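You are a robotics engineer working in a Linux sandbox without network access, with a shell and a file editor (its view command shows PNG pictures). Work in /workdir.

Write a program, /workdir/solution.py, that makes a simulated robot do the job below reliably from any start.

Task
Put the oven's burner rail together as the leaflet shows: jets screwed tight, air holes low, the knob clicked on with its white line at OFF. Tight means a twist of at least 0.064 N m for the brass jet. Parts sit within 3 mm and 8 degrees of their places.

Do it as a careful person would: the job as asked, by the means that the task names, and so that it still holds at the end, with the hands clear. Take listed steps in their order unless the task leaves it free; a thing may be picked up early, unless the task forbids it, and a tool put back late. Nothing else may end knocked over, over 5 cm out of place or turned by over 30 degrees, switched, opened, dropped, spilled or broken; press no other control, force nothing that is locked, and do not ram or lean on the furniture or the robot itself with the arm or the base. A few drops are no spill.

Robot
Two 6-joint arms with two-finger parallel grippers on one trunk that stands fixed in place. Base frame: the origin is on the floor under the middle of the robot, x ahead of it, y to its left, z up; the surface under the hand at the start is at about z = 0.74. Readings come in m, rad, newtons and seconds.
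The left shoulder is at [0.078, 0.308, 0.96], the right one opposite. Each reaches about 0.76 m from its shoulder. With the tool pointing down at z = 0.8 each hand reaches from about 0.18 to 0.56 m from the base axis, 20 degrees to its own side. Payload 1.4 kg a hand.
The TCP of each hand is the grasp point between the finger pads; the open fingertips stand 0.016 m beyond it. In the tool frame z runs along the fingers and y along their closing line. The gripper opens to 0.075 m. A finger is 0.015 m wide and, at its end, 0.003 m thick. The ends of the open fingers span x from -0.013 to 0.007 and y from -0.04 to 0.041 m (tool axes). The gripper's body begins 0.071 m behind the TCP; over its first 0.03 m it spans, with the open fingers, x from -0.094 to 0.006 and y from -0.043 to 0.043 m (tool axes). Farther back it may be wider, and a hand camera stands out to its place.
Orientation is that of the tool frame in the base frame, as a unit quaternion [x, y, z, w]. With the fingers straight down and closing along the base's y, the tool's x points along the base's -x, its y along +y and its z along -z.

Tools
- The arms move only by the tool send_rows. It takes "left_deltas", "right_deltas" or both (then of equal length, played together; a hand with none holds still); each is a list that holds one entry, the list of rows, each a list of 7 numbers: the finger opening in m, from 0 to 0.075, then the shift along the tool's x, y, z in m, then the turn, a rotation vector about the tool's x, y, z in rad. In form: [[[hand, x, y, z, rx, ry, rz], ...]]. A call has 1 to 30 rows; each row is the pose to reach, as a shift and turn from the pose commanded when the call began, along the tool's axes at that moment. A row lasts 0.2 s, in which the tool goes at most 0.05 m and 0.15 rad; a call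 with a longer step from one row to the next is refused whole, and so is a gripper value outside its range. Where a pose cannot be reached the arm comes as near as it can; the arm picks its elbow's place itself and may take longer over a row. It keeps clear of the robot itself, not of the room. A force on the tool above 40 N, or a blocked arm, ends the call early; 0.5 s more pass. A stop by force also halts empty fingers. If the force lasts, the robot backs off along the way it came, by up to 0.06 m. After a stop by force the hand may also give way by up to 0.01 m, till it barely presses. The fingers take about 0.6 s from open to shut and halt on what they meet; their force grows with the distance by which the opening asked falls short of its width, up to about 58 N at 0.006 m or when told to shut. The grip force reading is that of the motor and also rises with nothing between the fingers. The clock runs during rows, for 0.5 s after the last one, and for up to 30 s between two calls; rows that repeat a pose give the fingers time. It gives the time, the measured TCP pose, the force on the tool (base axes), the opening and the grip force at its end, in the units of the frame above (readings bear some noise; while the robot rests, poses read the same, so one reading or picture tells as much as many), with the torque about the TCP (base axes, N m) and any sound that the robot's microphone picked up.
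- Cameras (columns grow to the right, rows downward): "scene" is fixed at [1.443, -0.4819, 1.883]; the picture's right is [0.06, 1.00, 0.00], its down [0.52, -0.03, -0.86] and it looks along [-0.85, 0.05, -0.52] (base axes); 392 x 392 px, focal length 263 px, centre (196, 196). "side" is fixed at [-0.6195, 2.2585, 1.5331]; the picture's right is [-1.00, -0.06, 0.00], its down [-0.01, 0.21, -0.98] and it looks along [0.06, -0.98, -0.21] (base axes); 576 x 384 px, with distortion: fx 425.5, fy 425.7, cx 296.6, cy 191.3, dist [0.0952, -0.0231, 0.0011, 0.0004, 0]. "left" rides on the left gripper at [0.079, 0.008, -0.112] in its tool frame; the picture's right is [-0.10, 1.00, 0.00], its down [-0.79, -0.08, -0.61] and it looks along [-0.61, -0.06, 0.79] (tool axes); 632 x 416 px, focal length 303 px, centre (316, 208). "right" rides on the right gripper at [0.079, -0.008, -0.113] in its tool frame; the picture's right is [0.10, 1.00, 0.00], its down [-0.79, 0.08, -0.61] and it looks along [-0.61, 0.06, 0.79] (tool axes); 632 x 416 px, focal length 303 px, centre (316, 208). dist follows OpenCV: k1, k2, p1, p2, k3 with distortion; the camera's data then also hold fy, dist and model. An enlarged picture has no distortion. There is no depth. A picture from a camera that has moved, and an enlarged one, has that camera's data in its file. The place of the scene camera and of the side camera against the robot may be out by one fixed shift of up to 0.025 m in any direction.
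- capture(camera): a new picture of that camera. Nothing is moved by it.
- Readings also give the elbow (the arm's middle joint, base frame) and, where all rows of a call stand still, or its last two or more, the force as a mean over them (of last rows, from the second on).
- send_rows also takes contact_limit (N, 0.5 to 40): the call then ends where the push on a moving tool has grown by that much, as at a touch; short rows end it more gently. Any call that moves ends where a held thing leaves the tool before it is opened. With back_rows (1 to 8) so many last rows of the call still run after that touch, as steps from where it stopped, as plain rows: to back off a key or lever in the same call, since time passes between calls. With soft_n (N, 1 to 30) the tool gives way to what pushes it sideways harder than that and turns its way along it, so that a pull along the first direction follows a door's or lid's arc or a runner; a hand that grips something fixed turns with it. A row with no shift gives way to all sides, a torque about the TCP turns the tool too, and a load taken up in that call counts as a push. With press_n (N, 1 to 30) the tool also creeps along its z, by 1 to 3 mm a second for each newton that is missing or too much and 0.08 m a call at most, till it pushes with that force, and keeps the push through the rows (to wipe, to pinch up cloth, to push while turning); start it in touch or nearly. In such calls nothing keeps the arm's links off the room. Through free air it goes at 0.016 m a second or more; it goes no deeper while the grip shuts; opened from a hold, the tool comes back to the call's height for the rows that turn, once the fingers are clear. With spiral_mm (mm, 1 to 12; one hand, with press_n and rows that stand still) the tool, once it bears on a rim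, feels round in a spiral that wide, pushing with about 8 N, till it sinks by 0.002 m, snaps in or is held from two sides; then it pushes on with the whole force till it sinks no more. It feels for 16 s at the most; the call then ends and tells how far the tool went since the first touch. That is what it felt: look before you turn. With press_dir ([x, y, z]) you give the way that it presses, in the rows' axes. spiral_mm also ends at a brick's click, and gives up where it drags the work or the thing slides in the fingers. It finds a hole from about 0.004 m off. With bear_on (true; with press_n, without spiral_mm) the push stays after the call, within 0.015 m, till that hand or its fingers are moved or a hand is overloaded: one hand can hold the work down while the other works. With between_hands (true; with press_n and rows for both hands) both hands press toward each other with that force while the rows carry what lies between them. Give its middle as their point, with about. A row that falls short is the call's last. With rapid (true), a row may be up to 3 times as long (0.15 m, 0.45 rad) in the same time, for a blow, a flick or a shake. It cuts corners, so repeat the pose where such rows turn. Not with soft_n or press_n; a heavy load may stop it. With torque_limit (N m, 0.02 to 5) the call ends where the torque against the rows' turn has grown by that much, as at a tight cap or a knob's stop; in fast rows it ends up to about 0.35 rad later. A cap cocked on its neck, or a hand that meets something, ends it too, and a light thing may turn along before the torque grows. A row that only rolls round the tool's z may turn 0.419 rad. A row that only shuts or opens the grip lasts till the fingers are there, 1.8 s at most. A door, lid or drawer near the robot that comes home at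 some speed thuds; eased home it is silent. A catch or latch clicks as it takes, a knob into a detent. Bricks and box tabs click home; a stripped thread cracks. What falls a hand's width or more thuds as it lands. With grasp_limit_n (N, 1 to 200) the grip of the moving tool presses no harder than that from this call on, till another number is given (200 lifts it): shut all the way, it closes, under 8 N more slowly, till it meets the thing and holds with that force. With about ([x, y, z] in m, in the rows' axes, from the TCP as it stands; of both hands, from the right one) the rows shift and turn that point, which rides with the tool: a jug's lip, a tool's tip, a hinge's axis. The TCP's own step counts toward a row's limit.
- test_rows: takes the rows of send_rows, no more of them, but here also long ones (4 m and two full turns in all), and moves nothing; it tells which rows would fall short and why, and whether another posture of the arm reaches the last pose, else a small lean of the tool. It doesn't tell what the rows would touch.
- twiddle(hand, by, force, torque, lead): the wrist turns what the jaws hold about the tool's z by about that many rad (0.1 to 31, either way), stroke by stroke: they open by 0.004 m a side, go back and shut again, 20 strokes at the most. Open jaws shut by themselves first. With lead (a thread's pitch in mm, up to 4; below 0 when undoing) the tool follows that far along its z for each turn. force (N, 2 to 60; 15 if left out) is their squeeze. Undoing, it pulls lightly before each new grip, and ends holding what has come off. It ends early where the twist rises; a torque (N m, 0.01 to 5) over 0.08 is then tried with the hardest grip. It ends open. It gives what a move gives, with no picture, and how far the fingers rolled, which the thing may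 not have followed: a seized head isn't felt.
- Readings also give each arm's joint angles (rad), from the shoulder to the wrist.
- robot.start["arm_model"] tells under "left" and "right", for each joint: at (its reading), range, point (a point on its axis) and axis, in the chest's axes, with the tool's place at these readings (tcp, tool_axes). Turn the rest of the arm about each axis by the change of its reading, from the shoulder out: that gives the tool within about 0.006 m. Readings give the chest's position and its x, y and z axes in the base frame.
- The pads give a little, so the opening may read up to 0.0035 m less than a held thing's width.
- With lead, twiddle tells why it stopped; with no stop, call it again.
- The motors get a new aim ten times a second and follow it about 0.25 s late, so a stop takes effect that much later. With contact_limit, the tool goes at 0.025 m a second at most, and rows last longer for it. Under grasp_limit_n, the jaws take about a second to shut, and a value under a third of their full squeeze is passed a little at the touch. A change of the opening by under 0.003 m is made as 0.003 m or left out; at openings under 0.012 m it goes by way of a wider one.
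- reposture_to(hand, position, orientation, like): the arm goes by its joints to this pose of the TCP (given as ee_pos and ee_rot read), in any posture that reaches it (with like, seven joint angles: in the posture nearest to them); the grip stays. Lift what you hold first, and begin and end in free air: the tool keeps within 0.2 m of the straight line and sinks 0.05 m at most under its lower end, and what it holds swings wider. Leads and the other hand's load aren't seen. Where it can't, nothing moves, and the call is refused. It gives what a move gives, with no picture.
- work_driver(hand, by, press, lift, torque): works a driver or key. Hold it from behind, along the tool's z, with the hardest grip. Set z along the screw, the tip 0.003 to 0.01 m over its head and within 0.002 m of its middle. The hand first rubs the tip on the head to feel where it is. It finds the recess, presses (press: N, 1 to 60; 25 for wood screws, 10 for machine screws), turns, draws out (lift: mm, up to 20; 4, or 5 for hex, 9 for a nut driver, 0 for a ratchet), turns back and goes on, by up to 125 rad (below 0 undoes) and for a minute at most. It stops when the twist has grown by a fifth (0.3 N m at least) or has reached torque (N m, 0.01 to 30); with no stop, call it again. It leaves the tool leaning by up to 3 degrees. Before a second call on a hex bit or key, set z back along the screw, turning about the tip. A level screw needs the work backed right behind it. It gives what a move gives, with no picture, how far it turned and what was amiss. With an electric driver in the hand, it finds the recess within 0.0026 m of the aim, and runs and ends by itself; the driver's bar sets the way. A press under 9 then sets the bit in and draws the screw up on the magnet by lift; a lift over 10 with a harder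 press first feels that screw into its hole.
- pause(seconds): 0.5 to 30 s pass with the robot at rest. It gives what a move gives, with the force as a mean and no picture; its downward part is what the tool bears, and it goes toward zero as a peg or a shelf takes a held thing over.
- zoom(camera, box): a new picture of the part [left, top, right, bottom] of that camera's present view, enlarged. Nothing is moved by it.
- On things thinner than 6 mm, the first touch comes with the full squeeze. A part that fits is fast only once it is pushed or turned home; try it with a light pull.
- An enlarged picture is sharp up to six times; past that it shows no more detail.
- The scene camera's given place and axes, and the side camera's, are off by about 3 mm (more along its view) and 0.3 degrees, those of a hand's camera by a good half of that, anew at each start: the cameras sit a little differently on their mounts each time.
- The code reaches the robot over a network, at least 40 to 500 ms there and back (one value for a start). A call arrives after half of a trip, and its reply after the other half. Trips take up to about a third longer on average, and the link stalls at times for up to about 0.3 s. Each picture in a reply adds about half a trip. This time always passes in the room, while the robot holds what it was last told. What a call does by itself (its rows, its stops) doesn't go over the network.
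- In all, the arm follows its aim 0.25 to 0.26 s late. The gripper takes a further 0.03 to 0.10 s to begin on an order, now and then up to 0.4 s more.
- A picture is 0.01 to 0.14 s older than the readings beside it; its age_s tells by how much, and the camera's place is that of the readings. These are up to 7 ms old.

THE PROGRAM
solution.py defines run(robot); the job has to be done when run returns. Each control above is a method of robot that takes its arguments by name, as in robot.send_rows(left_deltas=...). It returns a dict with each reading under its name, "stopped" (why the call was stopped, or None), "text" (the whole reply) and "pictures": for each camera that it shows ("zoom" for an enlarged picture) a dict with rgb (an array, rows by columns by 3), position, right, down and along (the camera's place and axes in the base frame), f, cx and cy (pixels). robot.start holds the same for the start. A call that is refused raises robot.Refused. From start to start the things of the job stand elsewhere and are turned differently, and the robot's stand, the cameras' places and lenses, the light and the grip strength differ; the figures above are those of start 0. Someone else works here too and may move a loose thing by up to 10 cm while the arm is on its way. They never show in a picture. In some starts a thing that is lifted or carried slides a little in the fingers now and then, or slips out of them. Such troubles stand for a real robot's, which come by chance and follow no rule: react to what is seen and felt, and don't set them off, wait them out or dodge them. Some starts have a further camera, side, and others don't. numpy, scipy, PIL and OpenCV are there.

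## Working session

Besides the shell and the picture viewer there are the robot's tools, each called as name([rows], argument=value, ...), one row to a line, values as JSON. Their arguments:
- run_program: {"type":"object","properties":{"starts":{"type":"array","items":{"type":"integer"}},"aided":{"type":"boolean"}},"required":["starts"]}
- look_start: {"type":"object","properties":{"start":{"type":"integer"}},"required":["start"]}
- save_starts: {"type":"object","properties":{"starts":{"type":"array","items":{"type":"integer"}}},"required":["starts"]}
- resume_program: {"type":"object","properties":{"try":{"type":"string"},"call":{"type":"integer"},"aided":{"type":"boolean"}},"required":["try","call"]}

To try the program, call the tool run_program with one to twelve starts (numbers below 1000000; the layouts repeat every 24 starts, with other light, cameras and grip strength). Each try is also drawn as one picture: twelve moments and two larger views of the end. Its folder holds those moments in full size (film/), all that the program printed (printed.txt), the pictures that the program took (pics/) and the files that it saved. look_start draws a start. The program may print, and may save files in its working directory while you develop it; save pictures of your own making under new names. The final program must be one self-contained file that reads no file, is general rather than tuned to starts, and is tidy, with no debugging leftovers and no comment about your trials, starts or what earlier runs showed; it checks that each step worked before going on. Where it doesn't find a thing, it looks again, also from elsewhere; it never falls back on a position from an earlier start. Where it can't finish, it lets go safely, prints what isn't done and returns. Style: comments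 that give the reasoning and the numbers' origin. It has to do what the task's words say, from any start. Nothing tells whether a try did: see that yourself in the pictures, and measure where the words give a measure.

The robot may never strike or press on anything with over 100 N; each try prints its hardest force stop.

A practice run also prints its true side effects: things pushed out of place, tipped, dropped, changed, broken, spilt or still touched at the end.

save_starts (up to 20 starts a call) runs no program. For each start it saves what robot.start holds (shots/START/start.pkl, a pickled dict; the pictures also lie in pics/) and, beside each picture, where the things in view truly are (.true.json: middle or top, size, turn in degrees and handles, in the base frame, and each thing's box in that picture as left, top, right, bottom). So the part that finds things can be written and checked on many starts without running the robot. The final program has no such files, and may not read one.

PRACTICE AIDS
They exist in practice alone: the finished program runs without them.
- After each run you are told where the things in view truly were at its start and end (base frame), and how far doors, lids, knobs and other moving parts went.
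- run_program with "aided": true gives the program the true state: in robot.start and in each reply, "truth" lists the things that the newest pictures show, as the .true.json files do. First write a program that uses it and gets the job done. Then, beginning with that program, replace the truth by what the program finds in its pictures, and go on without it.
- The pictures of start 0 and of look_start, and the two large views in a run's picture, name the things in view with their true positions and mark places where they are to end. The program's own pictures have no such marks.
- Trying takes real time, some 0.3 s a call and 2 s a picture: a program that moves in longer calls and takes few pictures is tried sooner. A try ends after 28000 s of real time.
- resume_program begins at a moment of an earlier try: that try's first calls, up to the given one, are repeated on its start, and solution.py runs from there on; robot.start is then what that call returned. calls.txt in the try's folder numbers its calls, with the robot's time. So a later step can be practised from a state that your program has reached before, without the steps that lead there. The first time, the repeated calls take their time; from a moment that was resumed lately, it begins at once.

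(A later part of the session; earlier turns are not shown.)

```bash
cd /workdir; cat src/e_world.py src/f_planner.py src/g_scout.py
```

```text
# ---------------------------------------------------------------------------- what is where

class Part:
    def __init__(self, shape, pose):
        self.shape, self.pose = shape, pose
        self.seat = None
        self.ends_known = shape not in TUBES   # a tube's outline doesn't tell which end has the air holes

    @property
    def mid(self):
        return self.pose @ self.shape.mid


class World:
    """The rail, the parts, and a map of whatever else stands on the table."""

    CELL = 0.01
    CORNER = np.array([0.0, -0.7, TABLE])
    GRID = CORNER + CELL * np.moveaxis(np.mgrid[:95, :155, :34], 0, -1)

    def __init__(self, calibration):
        self.calibration, self.parts = calibration, []
        self.empty = np.zeros(self.GRID.shape[:3], bool)
        self.clutter = np.ones(self.GRID.shape[:3])   # distance from those other things
        self.table = None   # the hull of where the things first stood, which is table for sure

    @property
    def rail(self):
        return self.calibration.rail

    def things(self, but=None):
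        parts = [(part.shape, part.pose) for part in self.parts if part is not but]
        return parts if self.rail is None or but is RAIL else [(RAIL, self.rail), *parts]

    def floor(self, point):
        """Height of what a part at this place lies on: the table or the rail."""
        column = np.r_[point[:2], TABLE] + UP * np.arange(40)[:, None] * MM
        return column[np.flatnonzero(np.r_[True, RAIL.gap(self.rail.inv() @ column[1:]) <= 0])[-1], 2]

    def carve(self, views):
        """Where a line of sight ends on wood or on a known thing, it has met nothing else.
        Things stand on the table, so all above such a line is empty as well."""
        low = self.GRID[:, :, :18]
        for view in views:
            masks = colours(view)
            known = np.any([silhouette(view, shape.solids, pose, 7 * MM) for shape, pose in self.things()], axis=0)
            free = ndimage.binary_erosion(ndimage.binary_opening(~(masks["wood"] | known)) == 0, iterations=4) & masks["clear"]
            col, row = np.moveaxis(np.clip(view.pixels(low), 0, view.extent - 1).astype(int), -1, 0)
            self.empty[:, :, :18] |= free[row, col]
        self.empty = np.logical_or.accumulate(self.empty, axis=2)
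        # Nearer or farther right than all the things, the table soon ends, and floor would pass for clutter.
        points = np.concatenate([pose @ shape.skin for shape, pose in self.things()])[:, :2]
        inward = (self.GRID[..., :2] > np.minimum(points.min(0), self.rail.p[:2] - (0, 0.25))).all(-1)
        solid = ndimage.binary_opening(~self.empty & inward, np.ones((2, 2, 1)))
        self.table = Delaunay(points)
        self.clutter = (ndimage.distance_transform_edt(~solid) - 0.5) * self.CELL

    def rooms(self, X, needs):
        """How much more room than they need these points have: from the table, the clutter and each thing."""
        cells = np.clip(np.round((X - self.CORNER) / self.CELL).astype(int), 0, np.array(self.clutter.shape) - 1)
        rooms = [(X[:, 2] - TABLE - needs).min(), (self.clutter[tuple(cells.T)] - needs).min()]
        for shape, pose in self.things():
            near = (np.linalg.norm(X - pose @ shape.mid, axis=1) < shape.size + 0.04) & (X[:, 2] < pose.p[2] + shape.height + 0.06)
            if near.any():
                rooms.append((shape.gap(pose.inv() @ X[near]) - needs[near]).min())
        return np.array(rooms)

    def hand_rooms(self, hand, opening, load=None):
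        points, needs = hand_skin(round(opening / MM))
        if load is not None:
            points, needs = np.r_[points, load], np.r_[needs, np.zeros(len(load))]
        return self.rooms(hand @ points, needs)

    def bare_spots(self, but=None):
        """Points of the table, and how far each is from any thing."""
        points = self.GRID[::2, ::2, 0].reshape(-1, 3)
        room = self.clutter[::2, ::2, 0].ravel() * (self.table.find_simplex(points[:, :2]) >= 0)
        for shape, pose in self.things(but):
            room = np.minimum(room, shape.gap(pose.inv() @ (points + UP * 8 * MM)))
        return points, room


# ---------------------------------------------------------------------------- choosing poses

AZIMUTHS = np.arange(-180, 180, 15) * DEG
TILTS = np.array([-45, -38, -32, -20, -10, 0, 10, 20, 28, 35, 40, 45, 52, 58]) * DEG
STROKE_STEP = 7 * DEG
SPARE = 18 * MM    # the fingers open this much wider than a part
MOVE = 4.0         # the cost of one more pick and place, against 0 to 1 for a cramped pose


def opening_for(width):
    return min(width + SPARE, 0.075)


def tilt_of(hand):
    return np.arctan2(-hand.R[2, 0], -hand.R[2, 2])


class Seat:
    """Where a part belongs on the rail. foot: where it rests when put on. guide: how far the stud,
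    jet, tube or shaft then reaches into it. home: where it ends, if it is driven on from there."""

    def __init__(self, name, shape, foot, guide, home=None, base=None):
        self.name, self.shape, self.foot, self.guide, self.base = name, shape, foot, guide, base
        self.home = foot if home is None else home
        self.part, self.done, self.misses = None, False, 0

    def pose(self, rail):
        return rail @ Pose(self.home if self.done else self.foot)


class Hold:
    """A part in a hand: its pose in the tool frame, and its width between the fingers."""

    def __init__(self, arm, part, pose, width):
        self.arm, self.part, self.shape, self.pose, self.width = arm, part, part.shape, pose, width

    def key(self):
        """Holds with the same key lead to the same hand poses."""
        axes = self.pose.R[:, 2 if self.shape.round else 1:]
        return (self.arm.side, *np.round(axes.ravel() * 20), *np.round(self.pose.p / (3 * MM)))


class Planner:
    """Finds hand poses that are in reach and clear of everything, and ranks them by a cost."""

    def __init__(self, world, arms):
        self.world, self.arms = world, arms

    def cost(self, arm, hand, opening, rise=0.0):
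        """inf for a pose that can't be taken, or can't be reached from rise (m) above."""
        if arm.kin.leeway(arm.kin.inverse(hand)) < -0.1:
            return np.inf
        q = arm.joints_for(hand)
        leeway = arm.kin.leeway(q)
        if leeway > 0.05 and rise:
            leeway = min(leeway, arm.kin.leeway(arm.joints_for(hand.shifted(UP * rise))) + 0.02)
        if leeway <= 0.05:
            return np.inf
        rooms = self.world.hand_rooms(hand, opening)
        if rooms.min() < 0:
            return np.inf
        # At a tilt of 20 degrees the camera sees under what the hand holds, and still looks down on it.
        return ((np.maximum(1 - rooms / 0.015, 0) ** 2).sum() + max(1 - leeway / 0.25, 0)
                + 0.5 * abs(tilt_of(hand) - 20 * DEG) + 0.1 * abs(q[5]))

    def allows(self, arm, hand, opening):
        """A looser test, for a pose that was planned and has since been corrected by sight."""
        return arm.kin.leeway(arm.joints_for(hand)) > 0.01 and self.world.hand_rooms(hand, opening)[1:].min() > -2 * MM

    def picks(self, part):
        """(cost, hand pose, Hold) for the ways to pick a part up, cheapest first."""
        shape, pose, best = part.shape, part.pose, {}
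        standing, floor = abs(elevation(pose)) > 75 * DEG, max((pose @ shape.skin)[:, 2].min(), TABLE)
        for height, width, across in shape.holds:
            # The closing line is level, and square to the part's axis.
            if standing and across is None:
                azimuths = AZIMUTHS
            elif standing or across is None:
                azimuths = heading(np.cross(pose.R @ across, UP) if standing else pose.R[:, 2]) + np.array([0, np.pi])
            else:
                continue
            for arm, azimuth, tilt in itertools.product(self.arms, azimuths, TILTS):
                R = pointing(azimuth, tilt)
                hand = Pose(pose @ (UP * height) - R @ PAD, R)
                hand = hand.shifted(UP * max(floor + 3.5 * MM - (hand @ TIPS)[:, 2].min(), 0))
                cost = self.cost(arm, hand, opening_for(width), clearing(hand, part))
                hold = Hold(arm, part, hand.inv() @ pose, width)
                cost += 0.5 * (across is None and not shape.round)   # the knob's skirt is a narrow hold
                if cost < best.get(hold.key(), (np.inf,))[0]:
                    best[hold.key()] = cost, hand, hold
        return sorted(best.values(), key=lambda pick: pick[0])

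    def mounting(self, hold, seat):
        """(cost, hand pose) of the best way to put a held part on its seat; inf if there is none."""
        hands = [self.world.rail @ Pose(seat.foot, turn(UP * a)) @ hold.pose.inv() for a in (AZIMUTHS if hold.shape.round else [0])]
        if not -25 * DEG < tilt_of(hands[0]) < 47 * DEG:
            return np.inf, None
        costs = np.array([self.cost(hold.arm, hand, opening_for(hold.width), seat.guide + 0.03) for hand in hands])
        return costs.min(), hands[costs.argmin()]

    def strokes(self, seat):
        """(arm, hand poses of one clockwise stroke about a jet). An upright hand only rolls; where
        the jet is too far for that, a tilted one swings about it. The longer the stroke the better."""
        best, point = (0, None, None), self.world.rail @ seat.home + UP * 14 * MM
        for arm, tilt in itertools.product(self.arms, np.array([0, 10, 20, 28, 35, 40, 45]) * DEG):
            axes = [pointing(heading(point - arm.kin.base) - k * STROKE_STEP, tilt) for k in range(-22, 23)]
            hands = [Pose(point - R @ PAD, R) for R in axes]
            costs = np.array([self.cost(arm, hand, opening_for(2 * JET.radius), 0.03) for hand in hands])
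            for first, steps in itertools.product(range(len(hands)), range(3, 23)):
                merit = steps / (1 + tilt) / (4 + costs[first:first + steps + 1].max())
                if first + steps < len(hands) and merit > best[0]:
                    best = merit, arm, hands[first:first + steps + 1]
        if not best[0]:
            raise Mishap("no room to turn the " + seat.name)
        return best[1:]

    def spots(self, arm, part, seat, near):
        """(cost, point) for roomy places on the table, from where the work can go on."""
        points, room = self.world.bare_spots(part)
        goal = self.world.rail @ seat.foot
        nearest = min(self.arms, key=lambda other: np.linalg.norm(other.kin.base - goal))
        costs = 2 * np.linalg.norm((points - near)[:, :2], axis=1) + np.maximum(1 - (room - part.shape.size) / 0.06, 0)
        for user in (arm, nearest):
            # Between 0.28 and 0.42 m from the shoulder a hand can tilt both ways.
            costs += 8 * np.maximum(np.abs(np.linalg.norm((points - user.kin.base)[:, :2], axis=1) - 0.35) - 0.07, 0)
        costs[room < part.shape.radius + 0.025] = np.inf
        for _ in range(10):
            k = costs.argmin()
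            if np.isfinite(costs[k]):
                yield costs[k], points[k]
            costs[np.linalg.norm(points - points[k], axis=1) < 0.05] = np.inf

    def settings(self, hold, spot):
        """(cost, hand pose, Part as it would then rest) for the ways to set a held part down at a spot."""
        shape, found = hold.shape, []
        for tilt in TILTS:
            raised = elevation(Pose(R=pointing(0, tilt)) @ hold.pose)
            rest = 90 * DEG if raised > 90 * DEG - shape.lean else 0.0
            if rest or abs(raised - 5 * DEG) < 15 * DEG:
                for azimuth in AZIMUTHS:
                    pose = shape.resting(spot, pointing(azimuth, tilt) @ hold.pose.R)
                    hand, axis = pose @ hold.pose.inv(), pose.R[:, 2]
                    if (hand @ TIPS)[:, 2].min() < spot[2] + 2 * MM:
                        hand = hand.shifted(UP * (spot[2] + 2 * MM - (hand @ TIPS)[:, 2].min()))
                    cost = self.cost(hold.arm, hand, opening_for(hold.width), 0.04) + 2 * abs(raised - rest)
                    if np.isfinite(cost):
                        fallen = turn(np.cross(axis, UP if rest else level(heading(axis)))) @ pose.R
                        found.append((cost + MOVE * (not rest), hand, Part(shape, shape.resting(spot, fallen))))
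        return sorted(found, key=lambda setting: setting[0])

    def goes_on(self, part, seat):
        """Whether the next move could mount this part or, if it lies, stand it up."""
        for _, _, hold in self.picks(part):
            if elevation(part.pose) > 75 * DEG:
                if np.isfinite(self.mounting(hold, seat)[0]):
                    return True
            elif any(elevation(then.pose) > 75 * DEG for _, _, then in self.settings(hold, np.r_[part.mid[:2], TABLE])):
                return True
        return False

    def setting(self, hold, seat, near, bound=np.inf, known=None):
        """(cost, hand pose, resting Part) of the best way to set a held part down, if it is below bound."""
        best, known = (bound, None, None), {} if known is None else known
        for spot_cost, spot in self.spots(hold.arm, hold.part, seat, near):
            if MOVE + spot_cost >= best[0]:
                break
            for cost, hand, then in self.settings(hold, spot):
                cost += MOVE + spot_cost
                if cost >= best[0]:
                    break
                axes = then.pose.R[:, 2 if hold.shape.round else 1:]
                key = (*spot, *np.round(axes.ravel() * 3))
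                if key not in known:
                    known[key] = self.goes_on(then, seat)
                cost += 1.5 * MOVE * (not known[key])
                if cost < best[0]:
                    best = cost, hand, then
        return best

    def plan(self, parts, seat):
        """(hand pose, Hold) for picking up the part that is easiest to bring on toward a seat."""
        picks = sorted((pick for part in parts for pick in self.picks(part)), key=lambda pick: pick[0])
        best, chosen, known = np.inf, None, {}
        for direct in (True, False):
            for cost, hand, hold in picks:
                if cost + MOVE * (not direct) < best:
                    self.world.parts.remove(hold.part)
                    cost += (self.mounting(hold, seat) if direct else self.setting(hold, seat, hold.part.mid, best - cost, known))[0]
                    self.world.parts.append(hold.part)
                    if cost < best - 1e-6:
                        best, chosen = cost, (hand, hold)
        return chosen

    def lookouts(self, point, distance):
        """(arm, hand pose) from which a point shows beside the fingers, from sides 50 degrees apart."""
        for aside in np.array([0, 50, -50, 100, -100]) * DEG:
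            for arm in sorted(self.arms, key=lambda arm: np.linalg.norm(arm.kin.base - point)):
                axes = [pointing(heading(point - arm.kin.base) + aside, tilt * DEG) for tilt in (10, 20, 0, 30, -15, 40)]
                hands = (Pose(point - R[:, 2] * distance, R) for R in axes)
                hand = next((h for h in hands if np.isfinite(self.cost(arm, h, 0.075)) and self.world.hand_rooms(h, 0.075).min() > 0.012), None)
                if hand:
                    yield arm, hand
                    break

    def route(self, arm, goal, load=None):
        """Joint vectors to a pose: up, across as low as leaves 15 mm to spare, and down."""
        start, opening, best = arm.pose, max(arm.grip, arm.opening), (-np.inf, None)
        ends = min(self.world.hand_rooms(pose, opening, load).min() for pose in (start, goal))
        for height in np.arange(min(start.p[2], goal.p[2]), TABLE + 0.31, 0.02):
            first, last = raised(arm, start, height), raised(arm, goal, height)
            try:
                up, down = arm.straight(first, 0.025), arm.straight(goal, 0.025, last)
            except Mishap:
                continue
            qa, qb = up[-1], arm.joints_for(last)
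            if qb is None:
                continue
            # Rows of 0.1 rad keep the hand under 0.04 m a row.
            across = list(np.linspace(qa, qb, 2 + int(max(np.abs(qb - qa).max() / 0.11, np.linalg.norm(last.p - first.p) / 0.03))))
            least = [min(self.world.hand_rooms(arm.pose_at(q), opening, load).min() for q in leg) for leg in (across, up + down)]
            spare = min(least[0] - 0.015, least[1] - min(ends, 0.008) + 0.004)
            if spare > best[0]:
                best = spare, up + across + across[-1:] + down
            if spare >= 0:
                break
        if best[0] < -0.015:
            raise Mishap("no clear way for the hand")
        return best[1]


def clearing(hand, part):
    """How far above its hold a hand must be for its fingertips to clear the part."""
    return max((part.pose @ part.shape.skin)[:, 2].max() + 0.012 - (hand @ TIPS)[:, 2].min(), 0.025)


def raised(arm, pose, height):
    """A pose lifted to a height, and drawn toward the shoulder if it is out of reach up there."""
    if height <= pose.p[2]:
        return pose
    pose = pose.shifted(UP * (height - pose.p[2]))
    inward = level(heading(arm.kin.base - pose.p))
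    poses = (pose.shifted(inward * d) for d in (0, 0.01, 0.02, 0.035, 0.05, 0.07, 0.1, -0.02, -0.05))
    return next((p for p in poses if arm.kin.leeway(arm.joints_for(p)) > 0.04), pose)


# ---------------------------------------------------------------------------- finding things

GOOD = 0.5   # a thing that is there matches by 0.6 to 0.9, a wrong one by 0.4 at the most
RESTING = spread_of(np.array([12, 12, 4]), np.array([1.5, 1.5, 5]))


class Scout:
    """Keeps the world up to date from the pictures of a hand that stands still."""

    def __init__(self, world):
        self.world, self.calibration = world, world.calibration
        self.trail = {}   # where a part of each shape was last seen before it went missing

    def missing(self):
        return [shape for shape, count in KIT.items() if sum(part.shape is shape for part in self.world.parts) < count]

    def forget(self, part):
        self.trail[part.shape] = part.mid
        if part in self.world.parts:
            self.world.parts.remove(part)

    def find_rail(self, view):
        """The rail from scratch: the long yellow patch gives its line, the outline tells which way round."""
        best = Fit(None)
        for u in blobs(view, "brass", [], (0.1, 0.3)):
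            X = view.on_plane(u, TABLE + 0.03)
            along = heading(np.linalg.eigh(np.cov(X.T))[1][:, -1])
            for flip in (0, np.pi):
                axes = [turn(UP * (along + flip + a)) for a in np.arange(-12, 13, 3) * DEG]
                guesses = [Pose(X.mean(0) - R @ (0, 0.03, 0.03), R) for R in axes]
                found = locate([view], RAIL, guesses, spread_of(np.array([40, 40, 12]), 3.5), 0.08)
                best = max(best, found, key=lambda f: f.match)
        return best

    def sight_rail(self, arm, views, held=()):
        """The rail's pose as these views show it, or None. The calibration learns from it, which
        moves the hand's true pose; the views and the result are moved along."""
        rail, seen, others = self.world.rail, Fit(None), [*self.world.things(RAIL), *held]
        if rail is not None:
            if len(views[0].outline(RAIL, rail, others)[0]) * 7 * views[0].pixel_size(rail.p) < 0.4:
                return None   # too little of its edges is in view
            rough = arm.side not in self.calibration.sighted
            guesses = [rail.nudged(np.r_[0, 0, 0, 0, 0, a * DEG]) for a in ((0, -3, 3, -6, 6, -9, 9) if rough else (0, -2, 2))]
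            seen = locate(views, RAIL, guesses, spread_of(30 if rough else 10, 3), 0.06 if rough else 0.025, others)
        if seen.match < GOOD:
            seen = self.find_rail(views[0])
        DEBUG('rail', seen)
        if seen.match < GOOD:
            return None
        before = arm.pose
        self.calibration.observe(arm, seen)
        change = arm.pose @ before.inv()
        for view in views:
            view.eye, view.hand = change @ view.eye, change @ view.hand
        for part in self.world.parts:
            if part.seat:
                part.pose = part.seat.pose(self.world.rail)
        return change @ seen.pose

    def read_ends(self, view, part):
        """Turn a tube's pose so that its air holes are near z = 0, if this view shows one."""
        if not part.ends_known:
            vote = air_hole_vote(view, part.shape, part.pose)
            DEBUG('vote', part, vote)
            part.ends_known = vote != 0
            if vote < 0:
                part.pose = part.pose @ Pose(UP * part.shape.height, turn(EX * np.pi))

    def check(self, arm, part, view=None):
        """Whether a resting part is still about where it was; its pose is measured anew. Without
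        a view, or if that leaves a doubt, an enlarged picture decides."""
        close = view is None
        view = view or arm.look(part.mid, part.shape.size + 0.02)
        turns = [0] if part.shape.round and abs(elevation(part.pose)) > 75 * DEG else [0, -8, 8, -16, 16]
        guesses = [part.pose.swung(UP * a * DEG, part.mid) for a in turns]
        found = locate([view], part.shape, guesses, RESTING, 0.02, self.world.things(part))
        DEBUG('check', part, found, close)
        if found.match < GOOD:
            return not close and self.check(arm, part)
        part.pose = found.pose
        if close:
            self.read_ends(view, part)
        return True

    def identify(self, view, guesses):
        """Add the part that matches best, given lists of guesses by shape, if it is a missing one."""
        fits = [(locate([view], shape, poses, RESTING, 0.02, self.world.things()), shape) for shape, poses in guesses]
        found, shape = max(fits, key=lambda entry: entry[0].match * (entry[0].count > 25))
        part = Part(shape, found.pose)
        DEBUG('identify', part, found)
        # The same thing is seen up to 25 mm apart from two sides.
        twin = any(other.shape is shape and np.linalg.norm(other.mid - part.mid) < 0.025 for other in self.world.parts)
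        if found.match > GOOD and shape in self.missing() and not twin:
            self.world.parts.append(part)
            self.read_ends(view, part)

    def discover(self, arm, view, thorough):
        """Take a close look at whatever may be a missing part. If thorough, it may have fallen over."""
        def examine(u, shapes, height=None):
            if set(shapes) & set(self.missing()):
                guesses = []
                for shape in shapes:
                    spot = view.on_plane(u, TABLE + (height or shape.height))
                    floor = self.world.floor(spot)
                    spot = np.r_[view.on_plane(u, floor + (height or shape.height))[:2], floor]
                    rests = shape.rests if (thorough or shape is JET) and height else shape.rests[:1]
                    guesses += [(shape, lying_at(shape, [rest], spot)) for rest in rests]
                self.identify(arm.look(guesses[0][1][0] @ shapes[0].mid, shapes[0].size + 0.025), guesses)

        for u in mouths(view, self.world.things(), 0.8 if thorough else 0.9):
            examine(u, TUBES)
        for colour, shapes, least in (("red", [KNOB], 18), ("brass", [SMALL_HEAD, JET], 10), ("grey", [LARGE_HEAD], 40)):
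            for u in blobs(view, colour, self.world.things(), (least * MM, 85 * MM)):
                examine(u.mean(0), shapes, 0.015)
        # What colour doesn't show, such as a tube on its side, is sought by its outline alone.
        for shape in self.missing() if thorough else []:
            if shape in self.trail:
                spot = np.r_[self.trail[shape][:2], TABLE]
                for offset in ((0, 0), (0.07, 0.07), (0.07, -0.07), (-0.07, 0.07), (-0.07, -0.07)):
                    poses = lying_at(shape, shape.rests[:2], spot + np.r_[offset, 0])
                    if shape in self.missing() and view.open_to(poses[0].p[None]).all():
                        found = locate([view], shape, poses, spread_of(np.array([50, 50, 8]), 4), 0.05, self.world.things())
                        if found.match > 0.7 * GOOD:
                            examine(view.pixels(found.pose @ shape.mid), [shape], 0.012)

    def scan(self, arm, thorough=False):
        """Bring all that a whole picture shows up to date; gives that picture."""
        view = arm.look()
        self.sight_rail(arm, [view])
        if arm.side in self.calibration.sighted:
            for part in [part for part in self.world.parts if not part.seat]:
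                skin = part.pose @ part.shape.skin
                if np.linalg.norm(part.mid - view.eye.p) < 0.36 and view.open_to(skin, self.world.things(part)).mean() > 0.85:
                    if not self.check(arm, part, view):
                        self.forget(part)
            self.discover(arm, view, thorough)
        return view

    def measure_hold(self, view, hold):
        """Measure how a part lies in the fingers. It can shift along them and pivot about their closing line."""
        guesses = [view.hand @ hold.pose.swung(EY * a * DEG, PAD) for a in (0, -7, 7, -15, 15, -25, 25)]
        spread = spread_of(np.array([4, 2, 4]), np.array([1.5, 4, 1.5]), view.hand.R)
        found = locate([view], hold.shape, guesses, spread, 0.013)
        DEBUG('hold', hold, view.hand.inv() @ found.pose, found)
        if found.match < 0.8 * GOOD:
            raise Mishap(f"the {hold.shape.name} doesn't show in the fingers")
        hold.pose = view.hand.inv() @ found.pose

    def measure_seat(self, arm, seat, hold=None):
        """The pose that a part has when put on its seat, as seen from here; gives the close view too."""
        top = self.world.rail @ seat.foot + UP * seat.guide
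        far = np.linalg.norm(arm.pose @ hold.pose @ hold.shape.mid - top) if hold else 0
        focus = (top + arm.pose @ hold.pose @ hold.shape.mid) / 2 if hold else self.world.rail @ (seat.foot + seat.shape.mid)
        views, held = [arm.look(), arm.look(focus, seat.shape.size + far / 2 + 0.008)], []
        if hold:
            self.measure_hold(views[1], hold)
            held = [(hold.shape, arm.pose @ hold.pose)]
        rail = self.sight_rail(arm, views, held)
        if rail is None:
            raise Mishap("the rail doesn't show")
        target = rail @ Pose(seat.foot)
        if seat.base:
            # A tube has play on its jet, and its mouth is far above the rail.
            base = seat.base.pose(rail)
            held = [(hold.shape, arm.pose @ hold.pose)] if hold else []
            found = fit(views[::-1], seat.base.shape, base, spread_of(0.7, 0.7), 2 * MM, [*held, *self.world.things(seat.base.part)[1:]])
            DEBUG('base', found, base)
            if found.match > 0.7 * GOOD:
                target = Pose(found.pose @ (base.inv() @ target.p), target.R)
        return target, views[1]
```

```bash
cd /workdir; cat src/h_job.py; cat dev/dbg.py dev/rec.py dev/mk.sh dev/e15.py dev/v.sh dev/ed.py
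```

```text
# ---------------------------------------------------------------------------- the job

# Hand poses as (x, y, z, azimuth, tilt). From the surveys the two cameras cover all the table in reach.
PARK = {"left": (0.23, 0.50, 0.97, 0, 0), "right": (0.27, -0.42, 0.97, 0, 0)}
SURVEY = {"left": [(0.41, 0.26, 0.96, 0, 0.22), (0.47, 0.36, 0.96, 0, 0.35), (0.34, 0.33, 0.96, 0, 0.1), (0.26, 0.33, 0.96, 0, 0)],
          "right": [(0.41, -0.05, 0.96, 0.15, 0.22), (0.45, -0.14, 0.96, 0.15, 0.35), (0.34, -0.08, 0.96, 0.15, 0.1), (0.26, -0.08, 0.96, 0.15, 0)]}
CARRY_GRIP = 40   # N
SCREW_GRIP = 38   # N
TIGHT = 0.064
TWIST_FRICTION = 0.13
THREAD = 3.8 * MM
SOCKET = 10 * MM


class Job:
    def __init__(self, robot):
        self.robot, self.world = robot, World(Calibration())
        self.arms = [Arm(robot, side, self.world.calibration) for side in ("left", "right")]
        self.planner, self.scout = Planner(self.world, self.arms), Scout(self.world)
        self.hold, self.parked, self.views = None, set(), []
        places = zip(("first", "middle", "last"), STUDS, (LONG_TUBE, SHORT_TUBE, LONG_TUBE), (LARGE_HEAD, SMALL_HEAD, LARGE_HEAD))
        jets, tubes, heads = [], [], []
        for place, stud, tube, head in places:
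            jets.append(Seat(place + " jet", JET, stud + UP * THREAD, 9 * MM - THREAD, home=stud))
            tubes.append(Seat(place + " mixer tube", tube, stud, JET.height))
            heads.append(Seat(place + " burner head", head, stud + UP * (tube.height - SOCKET), SOCKET, base=tubes[-1]))
        self.seats = [*jets, *tubes, *heads, Seat("knob", KNOB, SHAFT + UP * 7 * MM, 5.3 * MM, home=SHAFT + UP * 0.6 * MM)]

    # ------------------------------------------------------------------------ getting about

    def travel(self, arm, goal):
        """Take a hand to a pose, once the other one is out of the way."""
        for other in self.arms:
            if other is not arm:
                self.park(other)
        self.parked.discard(arm)
        load = self.hold.pose @ self.hold.shape.skin if self.hold else None
        arm.follow(self.planner.route(arm, goal, load))

    def park(self, arm):
        if arm not in self.parked:
            *place, azimuth, tilt = PARK[arm.side]
            arm.follow(self.planner.route(arm, Pose(place, pointing(azimuth, tilt))))
            self.parked.add(arm)

    def rise(self, arm, height):
        arm.follow(arm.straight(raised(arm, arm.pose, arm.pose.p[2] + height), 0.015))

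    def survey(self, thorough=False):
        for arm in self.arms:
            for *place, azimuth, tilt in SURVEY[arm.side]:
                arm.grip = 0.075
                self.travel(arm, Pose(place, pointing(azimuth, tilt)))
                view = self.scout.scan(arm, thorough)
                if arm.side in self.world.calibration.sighted:
                    self.views.append(view)
                if thorough and not self.scout.missing():
                    return

    def look_around(self, point, distance):
        """Take a hand to one place after another from which a point shows."""
        for arm, hand in self.planner.lookouts(point, distance):
            arm.grip = 0.075
            self.travel(arm, hand)
            yield arm

    def find_all(self):
        """Look for what is missing: round where it was last seen, then over the whole table."""
        for shape in self.scout.missing():
            if shape in self.scout.trail and shape in self.scout.missing():
                for arm in self.look_around(np.r_[self.scout.trail[shape][:2], TABLE], 0.17):
                    self.scout.scan(arm, True)
                    if shape not in self.scout.missing():
                        break
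        if self.scout.missing():
            self.survey(True)
        if self.scout.missing():
            raise Mishap("not found: " + ", ".join(shape.name for shape in self.scout.missing()))

    # ------------------------------------------------------------------------ handling a part

    def fetch(self, seat):
        """Pick up a part for a seat. If the look from above it changes the plan, return without one."""
        self.find_all()
        plan = self.planner.plan([part for part in self.world.parts if part.shape is seat.shape and not part.seat], seat)
        if plan is None:
            raise Mishap(f"no hand can get at the {seat.shape.name}")
        hand, hold = plan
        arm, part, planned = hold.arm, hold.part, hold.part.pose
        DEBUG('plan', hold, hand)
        if not part.ends_known:
            for looker in self.look_around(part.mid, 0.1):
                if not self.scout.check(looker, part):
                    return self.scout.forget(part)
                if part.ends_known:
                    return
            raise Mishap("the tube's air holes don't show")
        arm.grip = opening_for(hold.width)
        above = clearing(hand, part)
        self.travel(arm, raised(arm, hand, hand.p[2] + above + 0.035))
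        self.scout.scan(arm)
        for close in (False, True):
            if close:
                arm.settle(hand.shifted(UP * above))
                if not self.scout.check(arm, part):
                    self.scout.forget(part)
            # The hand follows the part's shift and its turn about the upright.
            hand = hand.swung(UP * part.pose.minus(planned)[5], planned @ part.shape.mid).shifted(part.mid - planned @ part.shape.mid)
            moved, planned = np.linalg.norm(part.mid - planned @ part.shape.mid), part.pose
            if part not in self.world.parts or moved > 0.02 or not self.planner.allows(arm, hand, arm.grip):
                return DEBUG('replan', moved)
        arm.settle(hand, 2.5 * MM, 2.2 * MM)
        hold.pose = arm.pose.inv() @ part.pose
        self.world.parts.remove(part)
        self.hold = hold
        arm.set_grip(0, CARRY_GRIP)
        DEBUG('grip', arm)
        if abs(arm.opening - hold.width) > 5 * MM:
            self.let_go(part.pose)
            raise Mishap(f"the fingers didn't close on the {part.shape.name} as planned")
        arm.load = part.shape.weight
        self.rise(arm, 0.025)

    def let_go(self, pose):
        """Open the fingers on a part that will rest at this pose, and lift them clear."""
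        arm, part = self.hold.arm, self.hold.part
        part.pose, width, self.hold = pose, self.hold.width, None
        self.world.parts.append(part)
        arm.load = 0.0
        arm.set_grip(opening_for(width))
        self.rise(arm, clearing(arm.pose, part) + 0.01)
        return part

    def set_down(self, seat):
        """Put the held part on the table so that it can be taken up in a better way."""
        hold, arm = self.hold, self.hold.arm
        _, hand, then = self.planner.setting(hold, seat, arm.pose.p)
        if hand is None:
            raise Mishap(f"no place to set the {hold.shape.name} down")
        DEBUG('set', hand, then)
        self.travel(arm, hand.shifted(UP * 0.03))
        arm.settle(hand.shifted(UP * 0.02))
        planned = hand @ hold.pose
        self.scout.measure_hold(arm.look(arm.pose @ hold.pose @ hold.shape.mid, hold.shape.size + 0.012), hold)
        # If it has pivoted in the fingers, the hand makes up for that as far as it can.
        better = planned @ hold.pose.inv()
        hand = better if self.planner.allows(arm, better, opening_for(hold.width)) else hand
        lowest = min((hand @ hold.pose @ hold.shape.skin)[:, 2].min(), (hand @ TIPS)[:, 2].min())
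        arm.press([(hand.shifted(UP * (TABLE + gap * MM - lowest)), push) for gap, push in ((12, 0), (4, 0), (-1, 0.5))])
        DEBUG('at', arm, hand)
        part = self.let_go(then.pose)
        seat.misses = 0
        if not self.scout.check(arm, part):
            self.scout.forget(part)

    def mount(self, seat, hand):
        """Lower the held part onto its seat by sight, and let go once it is seen to be on."""
        hold, arm = self.hold, self.hold.arm
        spin = Pose(R=self.world.rail.R.T @ hand.R @ hold.pose.R)
        self.travel(arm, hand.shifted(UP * (seat.guide + 0.025)))
        for gap in (0.022, 0.007):
            arm.settle(hand.shifted(UP * (seat.guide + gap)))
            target, _ = self.scout.measure_seat(arm, seat, hold)
            hand = target @ spin @ hold.pose.inv()
            if np.linalg.norm((hand.p - arm.pose.p)[:2]) > 0.025 or not self.planner.allows(arm, hand, opening_for(hold.width)):
                raise Mishap(f"the way to the {seat.name}'s seat has changed")
        seat.misses += 1
        for _ in range(3):
            arm.settle(hand.shifted(UP * (seat.guide + 0.005)), 1.2 * MM)
            # Down into the chamfer, then a light push, and only then the rest of the way.
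            arm.press([(hand.shifted(UP * (seat.guide * share + gap * MM)), push)
                       for share, gap, push in ((1, 1, 0), (1, -2, 0), (1, -2, 1.5), (1, -2, 3), (0.5, -1, 3), (0, 0, 3))])
            DEBUG('at', arm, hand)
            target, _ = self.scout.measure_seat(arm, seat, hold)
            hand = target @ spin @ hold.pose.inv()
            off = (arm.pose @ hold.pose).p - target.p
            DEBUG('seated', seat, off)
            if off[2] < min(0.55 * seat.guide, 6 * MM) and np.hypot(*off[:2]) < 3 * MM:
                break
            if not self.planner.allows(arm, hand, opening_for(hold.width)):
                raise Mishap(f"the {seat.name} has slipped in the fingers")
            self.rise(arm, max(seat.guide - off[2], 0) + 0.006)
        else:
            raise Mishap(f"the {seat.name} didn't go on")
        if seat.shape is KNOB:
            self.click_on(seat, hand)
        seat.done = seat.shape is not JET
        part = self.let_go(seat.pose(self.world.rail))
        seat.part, part.seat = part, seat
        self.confirm(arm, seat)

    def click_on(self, seat, hand):
        arm = self.hold.arm
        for force in (15, 23, 30, 34):
            arm.press([(hand, force * share) for share in (0.4, 0.8, 1)])
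            DEBUG('at', arm, hand)
            if "snap" in arm.reply["text"]:
                return
            target, _ = self.scout.measure_seat(arm, seat, self.hold)
            DEBUG('seated', seat, (arm.pose @ self.hold.pose).p - target.p)
        raise Mishap("the knob didn't click")

    def standing(self, arm, seat):
        """How far a seat's part is from where it is put on (shift and turn); None if it isn't there."""
        target, view = self.scout.measure_seat(arm, seat)
        found = locate([view], seat.shape, [target], spread_of(np.array([2, 2, 4]), np.array([3, 3, 4])), 0.012, self.world.things(seat.part)[1:])
        DEBUG('standing', seat, found, target)
        return found.pose.minus(target) if found.match > 0.8 * GOOD else None

    def confirm(self, arm, seat):
        off = self.standing(arm, seat)
        if off is None or np.hypot(*off[:2]) > 3 * MM or off[2] > 3.5 * MM or np.hypot(*off[3:5]) > 8 * DEG:
            part, seat.part, seat.done = seat.part, None, False
            part.seat = None
            if not self.scout.check(arm, part):
                self.scout.forget(part)
            raise Mishap(f"the {seat.name} doesn't sit right")
        return off

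    def screw(self, seat):
        arm, hands = self.planner.strokes(seat)
        DEBUG('strokes', arm, hands)
        arm.grip = opening = opening_for(2 * JET.radius)
        # The arm's error differs along the stroke, so the jet is measured from both ends and the middle.
        marks, errors = [len(hands) - 1, len(hands) // 2, 0], []
        stud = self.world.rail @ seat.foot
        for k in marks:
            self.travel(arm, hands[k].shifted(UP * 0.025))
            target, _ = self.scout.measure_seat(arm, seat)
            errors.append((arm.q, arm.pose.inv() @ target.p))
        errors = [arm.pose_at(q) @ seen - stud for q, seen in errors]
        DEBUG('errors', errors)
        shifts = np.vander(np.arange(len(hands)), 3) @ np.polyfit(marks, errors, 2)
        hands = [hand.shifted(shift) for hand, shift in zip(hands, shifts)]
        forth = [arm.joints_for(hand.shifted(-UP * MM * k / len(hands))) for k, hand in enumerate(hands)]
        start, trim, resisted = hands[0], np.zeros(3), False
        # The thread takes three turns; five allow for strokes that slip.
        for _ in range(int(5 * 2 * np.pi / STROKE_STEP / (len(hands) - 1)) + 2):
            off = arm.pose.p - start.p
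            if np.hypot(*off[:2]) > 4.5 * MM or abs(off[2]) > 3.5 * MM:
                arm.settle(start, 3 * MM, 3 * MM)
            arm.set_grip(0, SCREW_GRIP)
            DEBUG('stroke0', arm, start)
            if abs(arm.opening - 2 * JET.radius) > 4 * MM:
                raise Mishap(f"the fingers missed the {seat.name}")
            # Once a stroke has met resistance, a short one without a limit tightens and measures the twist.
            resisted = arm.follow(forth[1:4]) if resisted else arm.follow(forth[1:], torque_limit=0.15)
            DEBUG('stroke1', arm, hands[-1], resisted)
            tight = not resisted and arm.torque[2] - TWIST_FRICTION > 1.2 * TIGHT
            arm.set_grip(opening)
            if tight:
                break
            reached = np.argmin(np.linalg.norm(forth - arm.q, axis=1))
            arm.follow([arm.joints_for(hands[k].shifted(trim + UP * min(k, 3) * MM)) for k in range(reached, -1, -1)])
            # The way back ends about as far off each time, so that is allowed for.
            trim = np.clip(trim + 0.6 * (start.p - arm.pose.p), -8 * MM, 8 * MM)
        self.rise(arm, 0.03)
        off = self.confirm(arm, seat)
        if not tight or off[2] > -0.4 * THREAD:
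            raise Mishap(f"the {seat.name} isn't down and tight")
        seat.done = True

    # ------------------------------------------------------------------------ the whole

    def step(self, seat):
        if seat.part:
            return self.screw(seat)
        if not self.hold:
            return self.fetch(seat)
        cost, hand = self.planner.mounting(self.hold, seat)
        if np.isfinite(cost) and seat.misses < 3:
            return self.mount(seat, hand)
        self.set_down(seat)

    def recover(self):
        """After a mishap: note a part that has left the fingers, and get the hands clear."""
        if self.hold and self.hold.arm.opening < self.hold.width - 5 * MM:
            self.hold.part.pose = self.hold.arm.pose @ self.hold.pose
            self.hold.part.ends_known = self.hold.shape not in TUBES
            self.scout.forget(self.hold.part)
            self.hold.arm.load, self.hold = 0.0, None
        for arm in self.arms:
            if arm not in self.parked:
                if not self.hold and arm.grip == 0:
                    arm.set_grip(min(arm.opening + SPARE, 0.075))
                self.rise(arm, float(np.clip(TABLE + 0.2 - arm.pose.p[2], 0, 0.035)))

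    def complete(self, seat):
        for _ in range(20):
            if seat.done:
                return
            try:
                self.step(seat)
            except Mishap as mishap:
                DEBUG('mishap', mishap)
                self.recover()
        raise Mishap("gave up on the " + seat.name)

    def run(self):
        self.survey()
        self.find_all()
        self.world.carve(self.views)
        for seat in self.seats:
            self.complete(seat)
        for arm in self.arms:
            self.park(arm)

import time as _time, traceback as _tb
class Halt(Exception): pass
def STOP(): raise Halt()
OUT=[]; _t0=_time.time()
def sn(shape): return ''.join(w[:2] for w in shape.name.split())
def mm(v): return np.round(np.asarray(v)*1e3,1).tolist()
def e6(e): return '%s %s'%(mm(e[:3]),np.round(np.degrees(e[3:]),1).tolist())
def hp(h): return '%s az%.0f t%.0f'%(mm(h.p),np.degrees(heading(-np.cross(h.R[:,1],-UP))),tilt_of(h)/DEG)
def tru(shape,mid):
    T=[t for l in LOG[-3:] if l[2] for t in l[2].get('truth',[]) if t['name']==shape.name]
    if not T: return ''
    t=min(T,key=lambda t:np.linalg.norm(t['centre']-mid)); return 'true%s y%.0f t%.0f'%(mm(t['centre']),t['yaw'],t.get('tilt',-1))
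def extra(r): return [l for l in r['text'].split('\n') if l and not l.startswith(('left_','right_','chest','time','stops so far')) and 'joints allow' not in l]
def DEBUG(k,*a):
    if k=='rail': s='%.2f n%d'%(a[0].match,a[0].count)
    elif k=='vote': s='%s %d'%(sn(a[0].shape),a[1])
    elif k in('check','identify'):
        m=a[1].pose@a[0].shape.mid; s='%s %.2f n%d %s el%.0f %s %s'%(sn(a[0].shape),a[1].match,a[1].count,mm(m),elevation(a[1].pose)/DEG,a[2:] or '',tru(a[0].shape,m))
    elif k=='hold': s='%.2f change %s at %s'%(a[2].match,e6(a[1].minus(a[0].pose)),mm(a[1].p))
    elif k=='base': s='%.2f %s'%(a[0].match,e6(a[0].pose.minus(a[1])))
    elif k=='plan': s='%s %s %s w%.0f'%(a[0].arm.side,sn(a[0].shape),hp(a[1]),a[0].width*1e3)
    elif k in('at','stroke0','stroke1'): s='%s F%s T%s op%.1f %s %s'%(e6(a[0].pose.minus(a[1])),a[0].force.tolist(),a[0].reply[a[0].side+'_torque'],a[0].opening*1e3,a[2:] or '',extra(a[0].reply) or '')
    elif k=='settle':
        A=a[0]; J=A.kin.forward(a[2])[1]; g=-J[2]/STIFFNESS; e=A.kin.inverse(A.read)-a[2]+A.trim
        s='%s w%.2f op%.0f'%(mm(A.pose.p-a[1].p),A.load+g@e/(g@g),A.opening*1e3)
    elif k=='grip': s='%.1f %s'%(a[0].opening*1e3,a[0].reply[a[0].side+'_gripper_force'])
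    elif k=='set': s='%s el%.0f'%(hp(a[0]),elevation(a[1].pose)/DEG)
    elif k=='seated': s='%s %s'%(a[0].name,mm(a[1]))
    elif k=='standing': s='%s %.2f %s %s'%(a[0].name,a[1].match,e6(a[1].pose.minus(a[2])),tru(a[0].shape,a[1].pose.p))
    elif k=='strokes': s='%s %s .. %s'%(a[0].side,hp(a[1][0]),hp(a[1][-1]))
    elif k=='errors': s=str(mm(a[0]))
    else: s=' '.join(map(str,a))
    t=next((l[2]['time'] for l in LOG[::-1] if l[2] and 'time' in l[2]),0)
    OUT.append('%d %.0fs %s %s'%(ncalls(),t,k,s.replace(', ',',')))
    if k=='mishap':
        DEBUG.n+=1
        if DEBUG.n>MAXMISHAPS: STOP()
DEBUG.n=0; MAXMISHAPS=3
def run(robot):
    robot=Rec(robot)
    try: main(robot)
    except Halt: print('halt at',ncalls())
    except Exception: OUT.append(_tb.format_exc()); print('CRASH',_tb.format_exc()[-300:])
    finally:
        dump(); open('dbg.txt','w').write('\n'.join(OUT)+'\n'); print('mishaps',DEBUG.n,'wall %.0f'%(_time.time()-_t0))
def main(robot): Job(robot).run()
class Live(BaseException): pass
def upto(robot):
    """replays the job as far as the log goes and hands it over"""
    job=Job(robot); real=robot._r
    class Trap:
        def __getattr__(s,n):
            def g(**kw): raise Live()
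            return g
    robot._r=Trap()
    try: job.run()
    except Live: pass
    robot._r=real; OUT.clear(); return job

import pickle as _pk, os as _os
LOG=[]
class Rec:
    """logs all calls; with /workdir/replay.txt ('run N') the first N calls are answered from that run's log"""
    def __init__(s,robot):
        s._r=robot; s.start=robot.start; s.Refused=robot.Refused; s.old=[]
        if 'arm_model' not in robot.start or _os.path.exists('/workdir/replay.txt'):
            run,n=open('/workdir/replay.txt').read().split()
            L=_pk.load(open('/workdir/runs/'+run+'/log.pkl','rb')); s.start=L[0][2]
            s.old=[l for l in L if l[0] not in('note','start')][:int(n)]
        LOG.append(('start',{},s.start))
    def __getattr__(s,n):
        f=getattr(s._r,n)
        def g(**kw):
            if s.old:
                k,kw0,r=s.old.pop(0); assert k==n,('replay differs',ncalls(),k,n); kw=kw0
                if not s.old: print('--- live from call',ncalls()+1)
            else: r=f(**kw)
            LOG.append((n,kw,r)); return r
        return g
def note(*a): LOG.append(('note',a,None))
def ncalls(): return sum(1 for l in LOG if l[0] not in('note','start'))
def dump(): _pk.dump(LOG,open('log.pkl','wb'))
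np.set_printoptions(linewidth=200,suppress=True,precision=1)
def show(e): return '%s mm %s deg'%(e[:3]*1e3,np.degrees(e[3:]))
cd /workdir; cat src/*.py dev/rec.py dev/dbg.py $1 > solution.py; python3 -c "import solution"
def main(robot):
    job=Job(robot); s=job.seats; job.seats=[s[9],s[0],s[3],s[6],s[1],s[4],s[7]]; job.run()
# usage: v.sh run from to [exclude-regex]
awk -v a=$2 -v b=$3 '$1+0>=a && $1+0<=b || !($1 ~ /^[0-9]+$/)' /workdir/runs/$1/dbg.txt | grep -v -E " (${4:-rail|identify}) " | grep -v 'check.*False' | sed -e 's/\["[a-z]* joints allow[^"]*"\]*//' -e 's/the commanded pose is now the measured one//' | cut -c1-${W:-170}
def sub(f,a,b,n=1):
    f='/workdir/'+f; s=open(f).read(); assert s.count(a)>=1,(f,a); open(f,'w').write(s.replace(a,b) if n==0 else s.replace(a,b,n))
def between(f,a,b,new):
    f='/workdir/'+f; s=open(f).read(); i=s.index(a); j=s.index(b,i); open(f,'w').write(s[:i]+new+s[j:])
A,B,C,D,E,F,G,H=['src/'+x+'.py' for x in 'a_geom b_shapes c_view d_arm e_world f_planner g_scout h_job'.split()]
```

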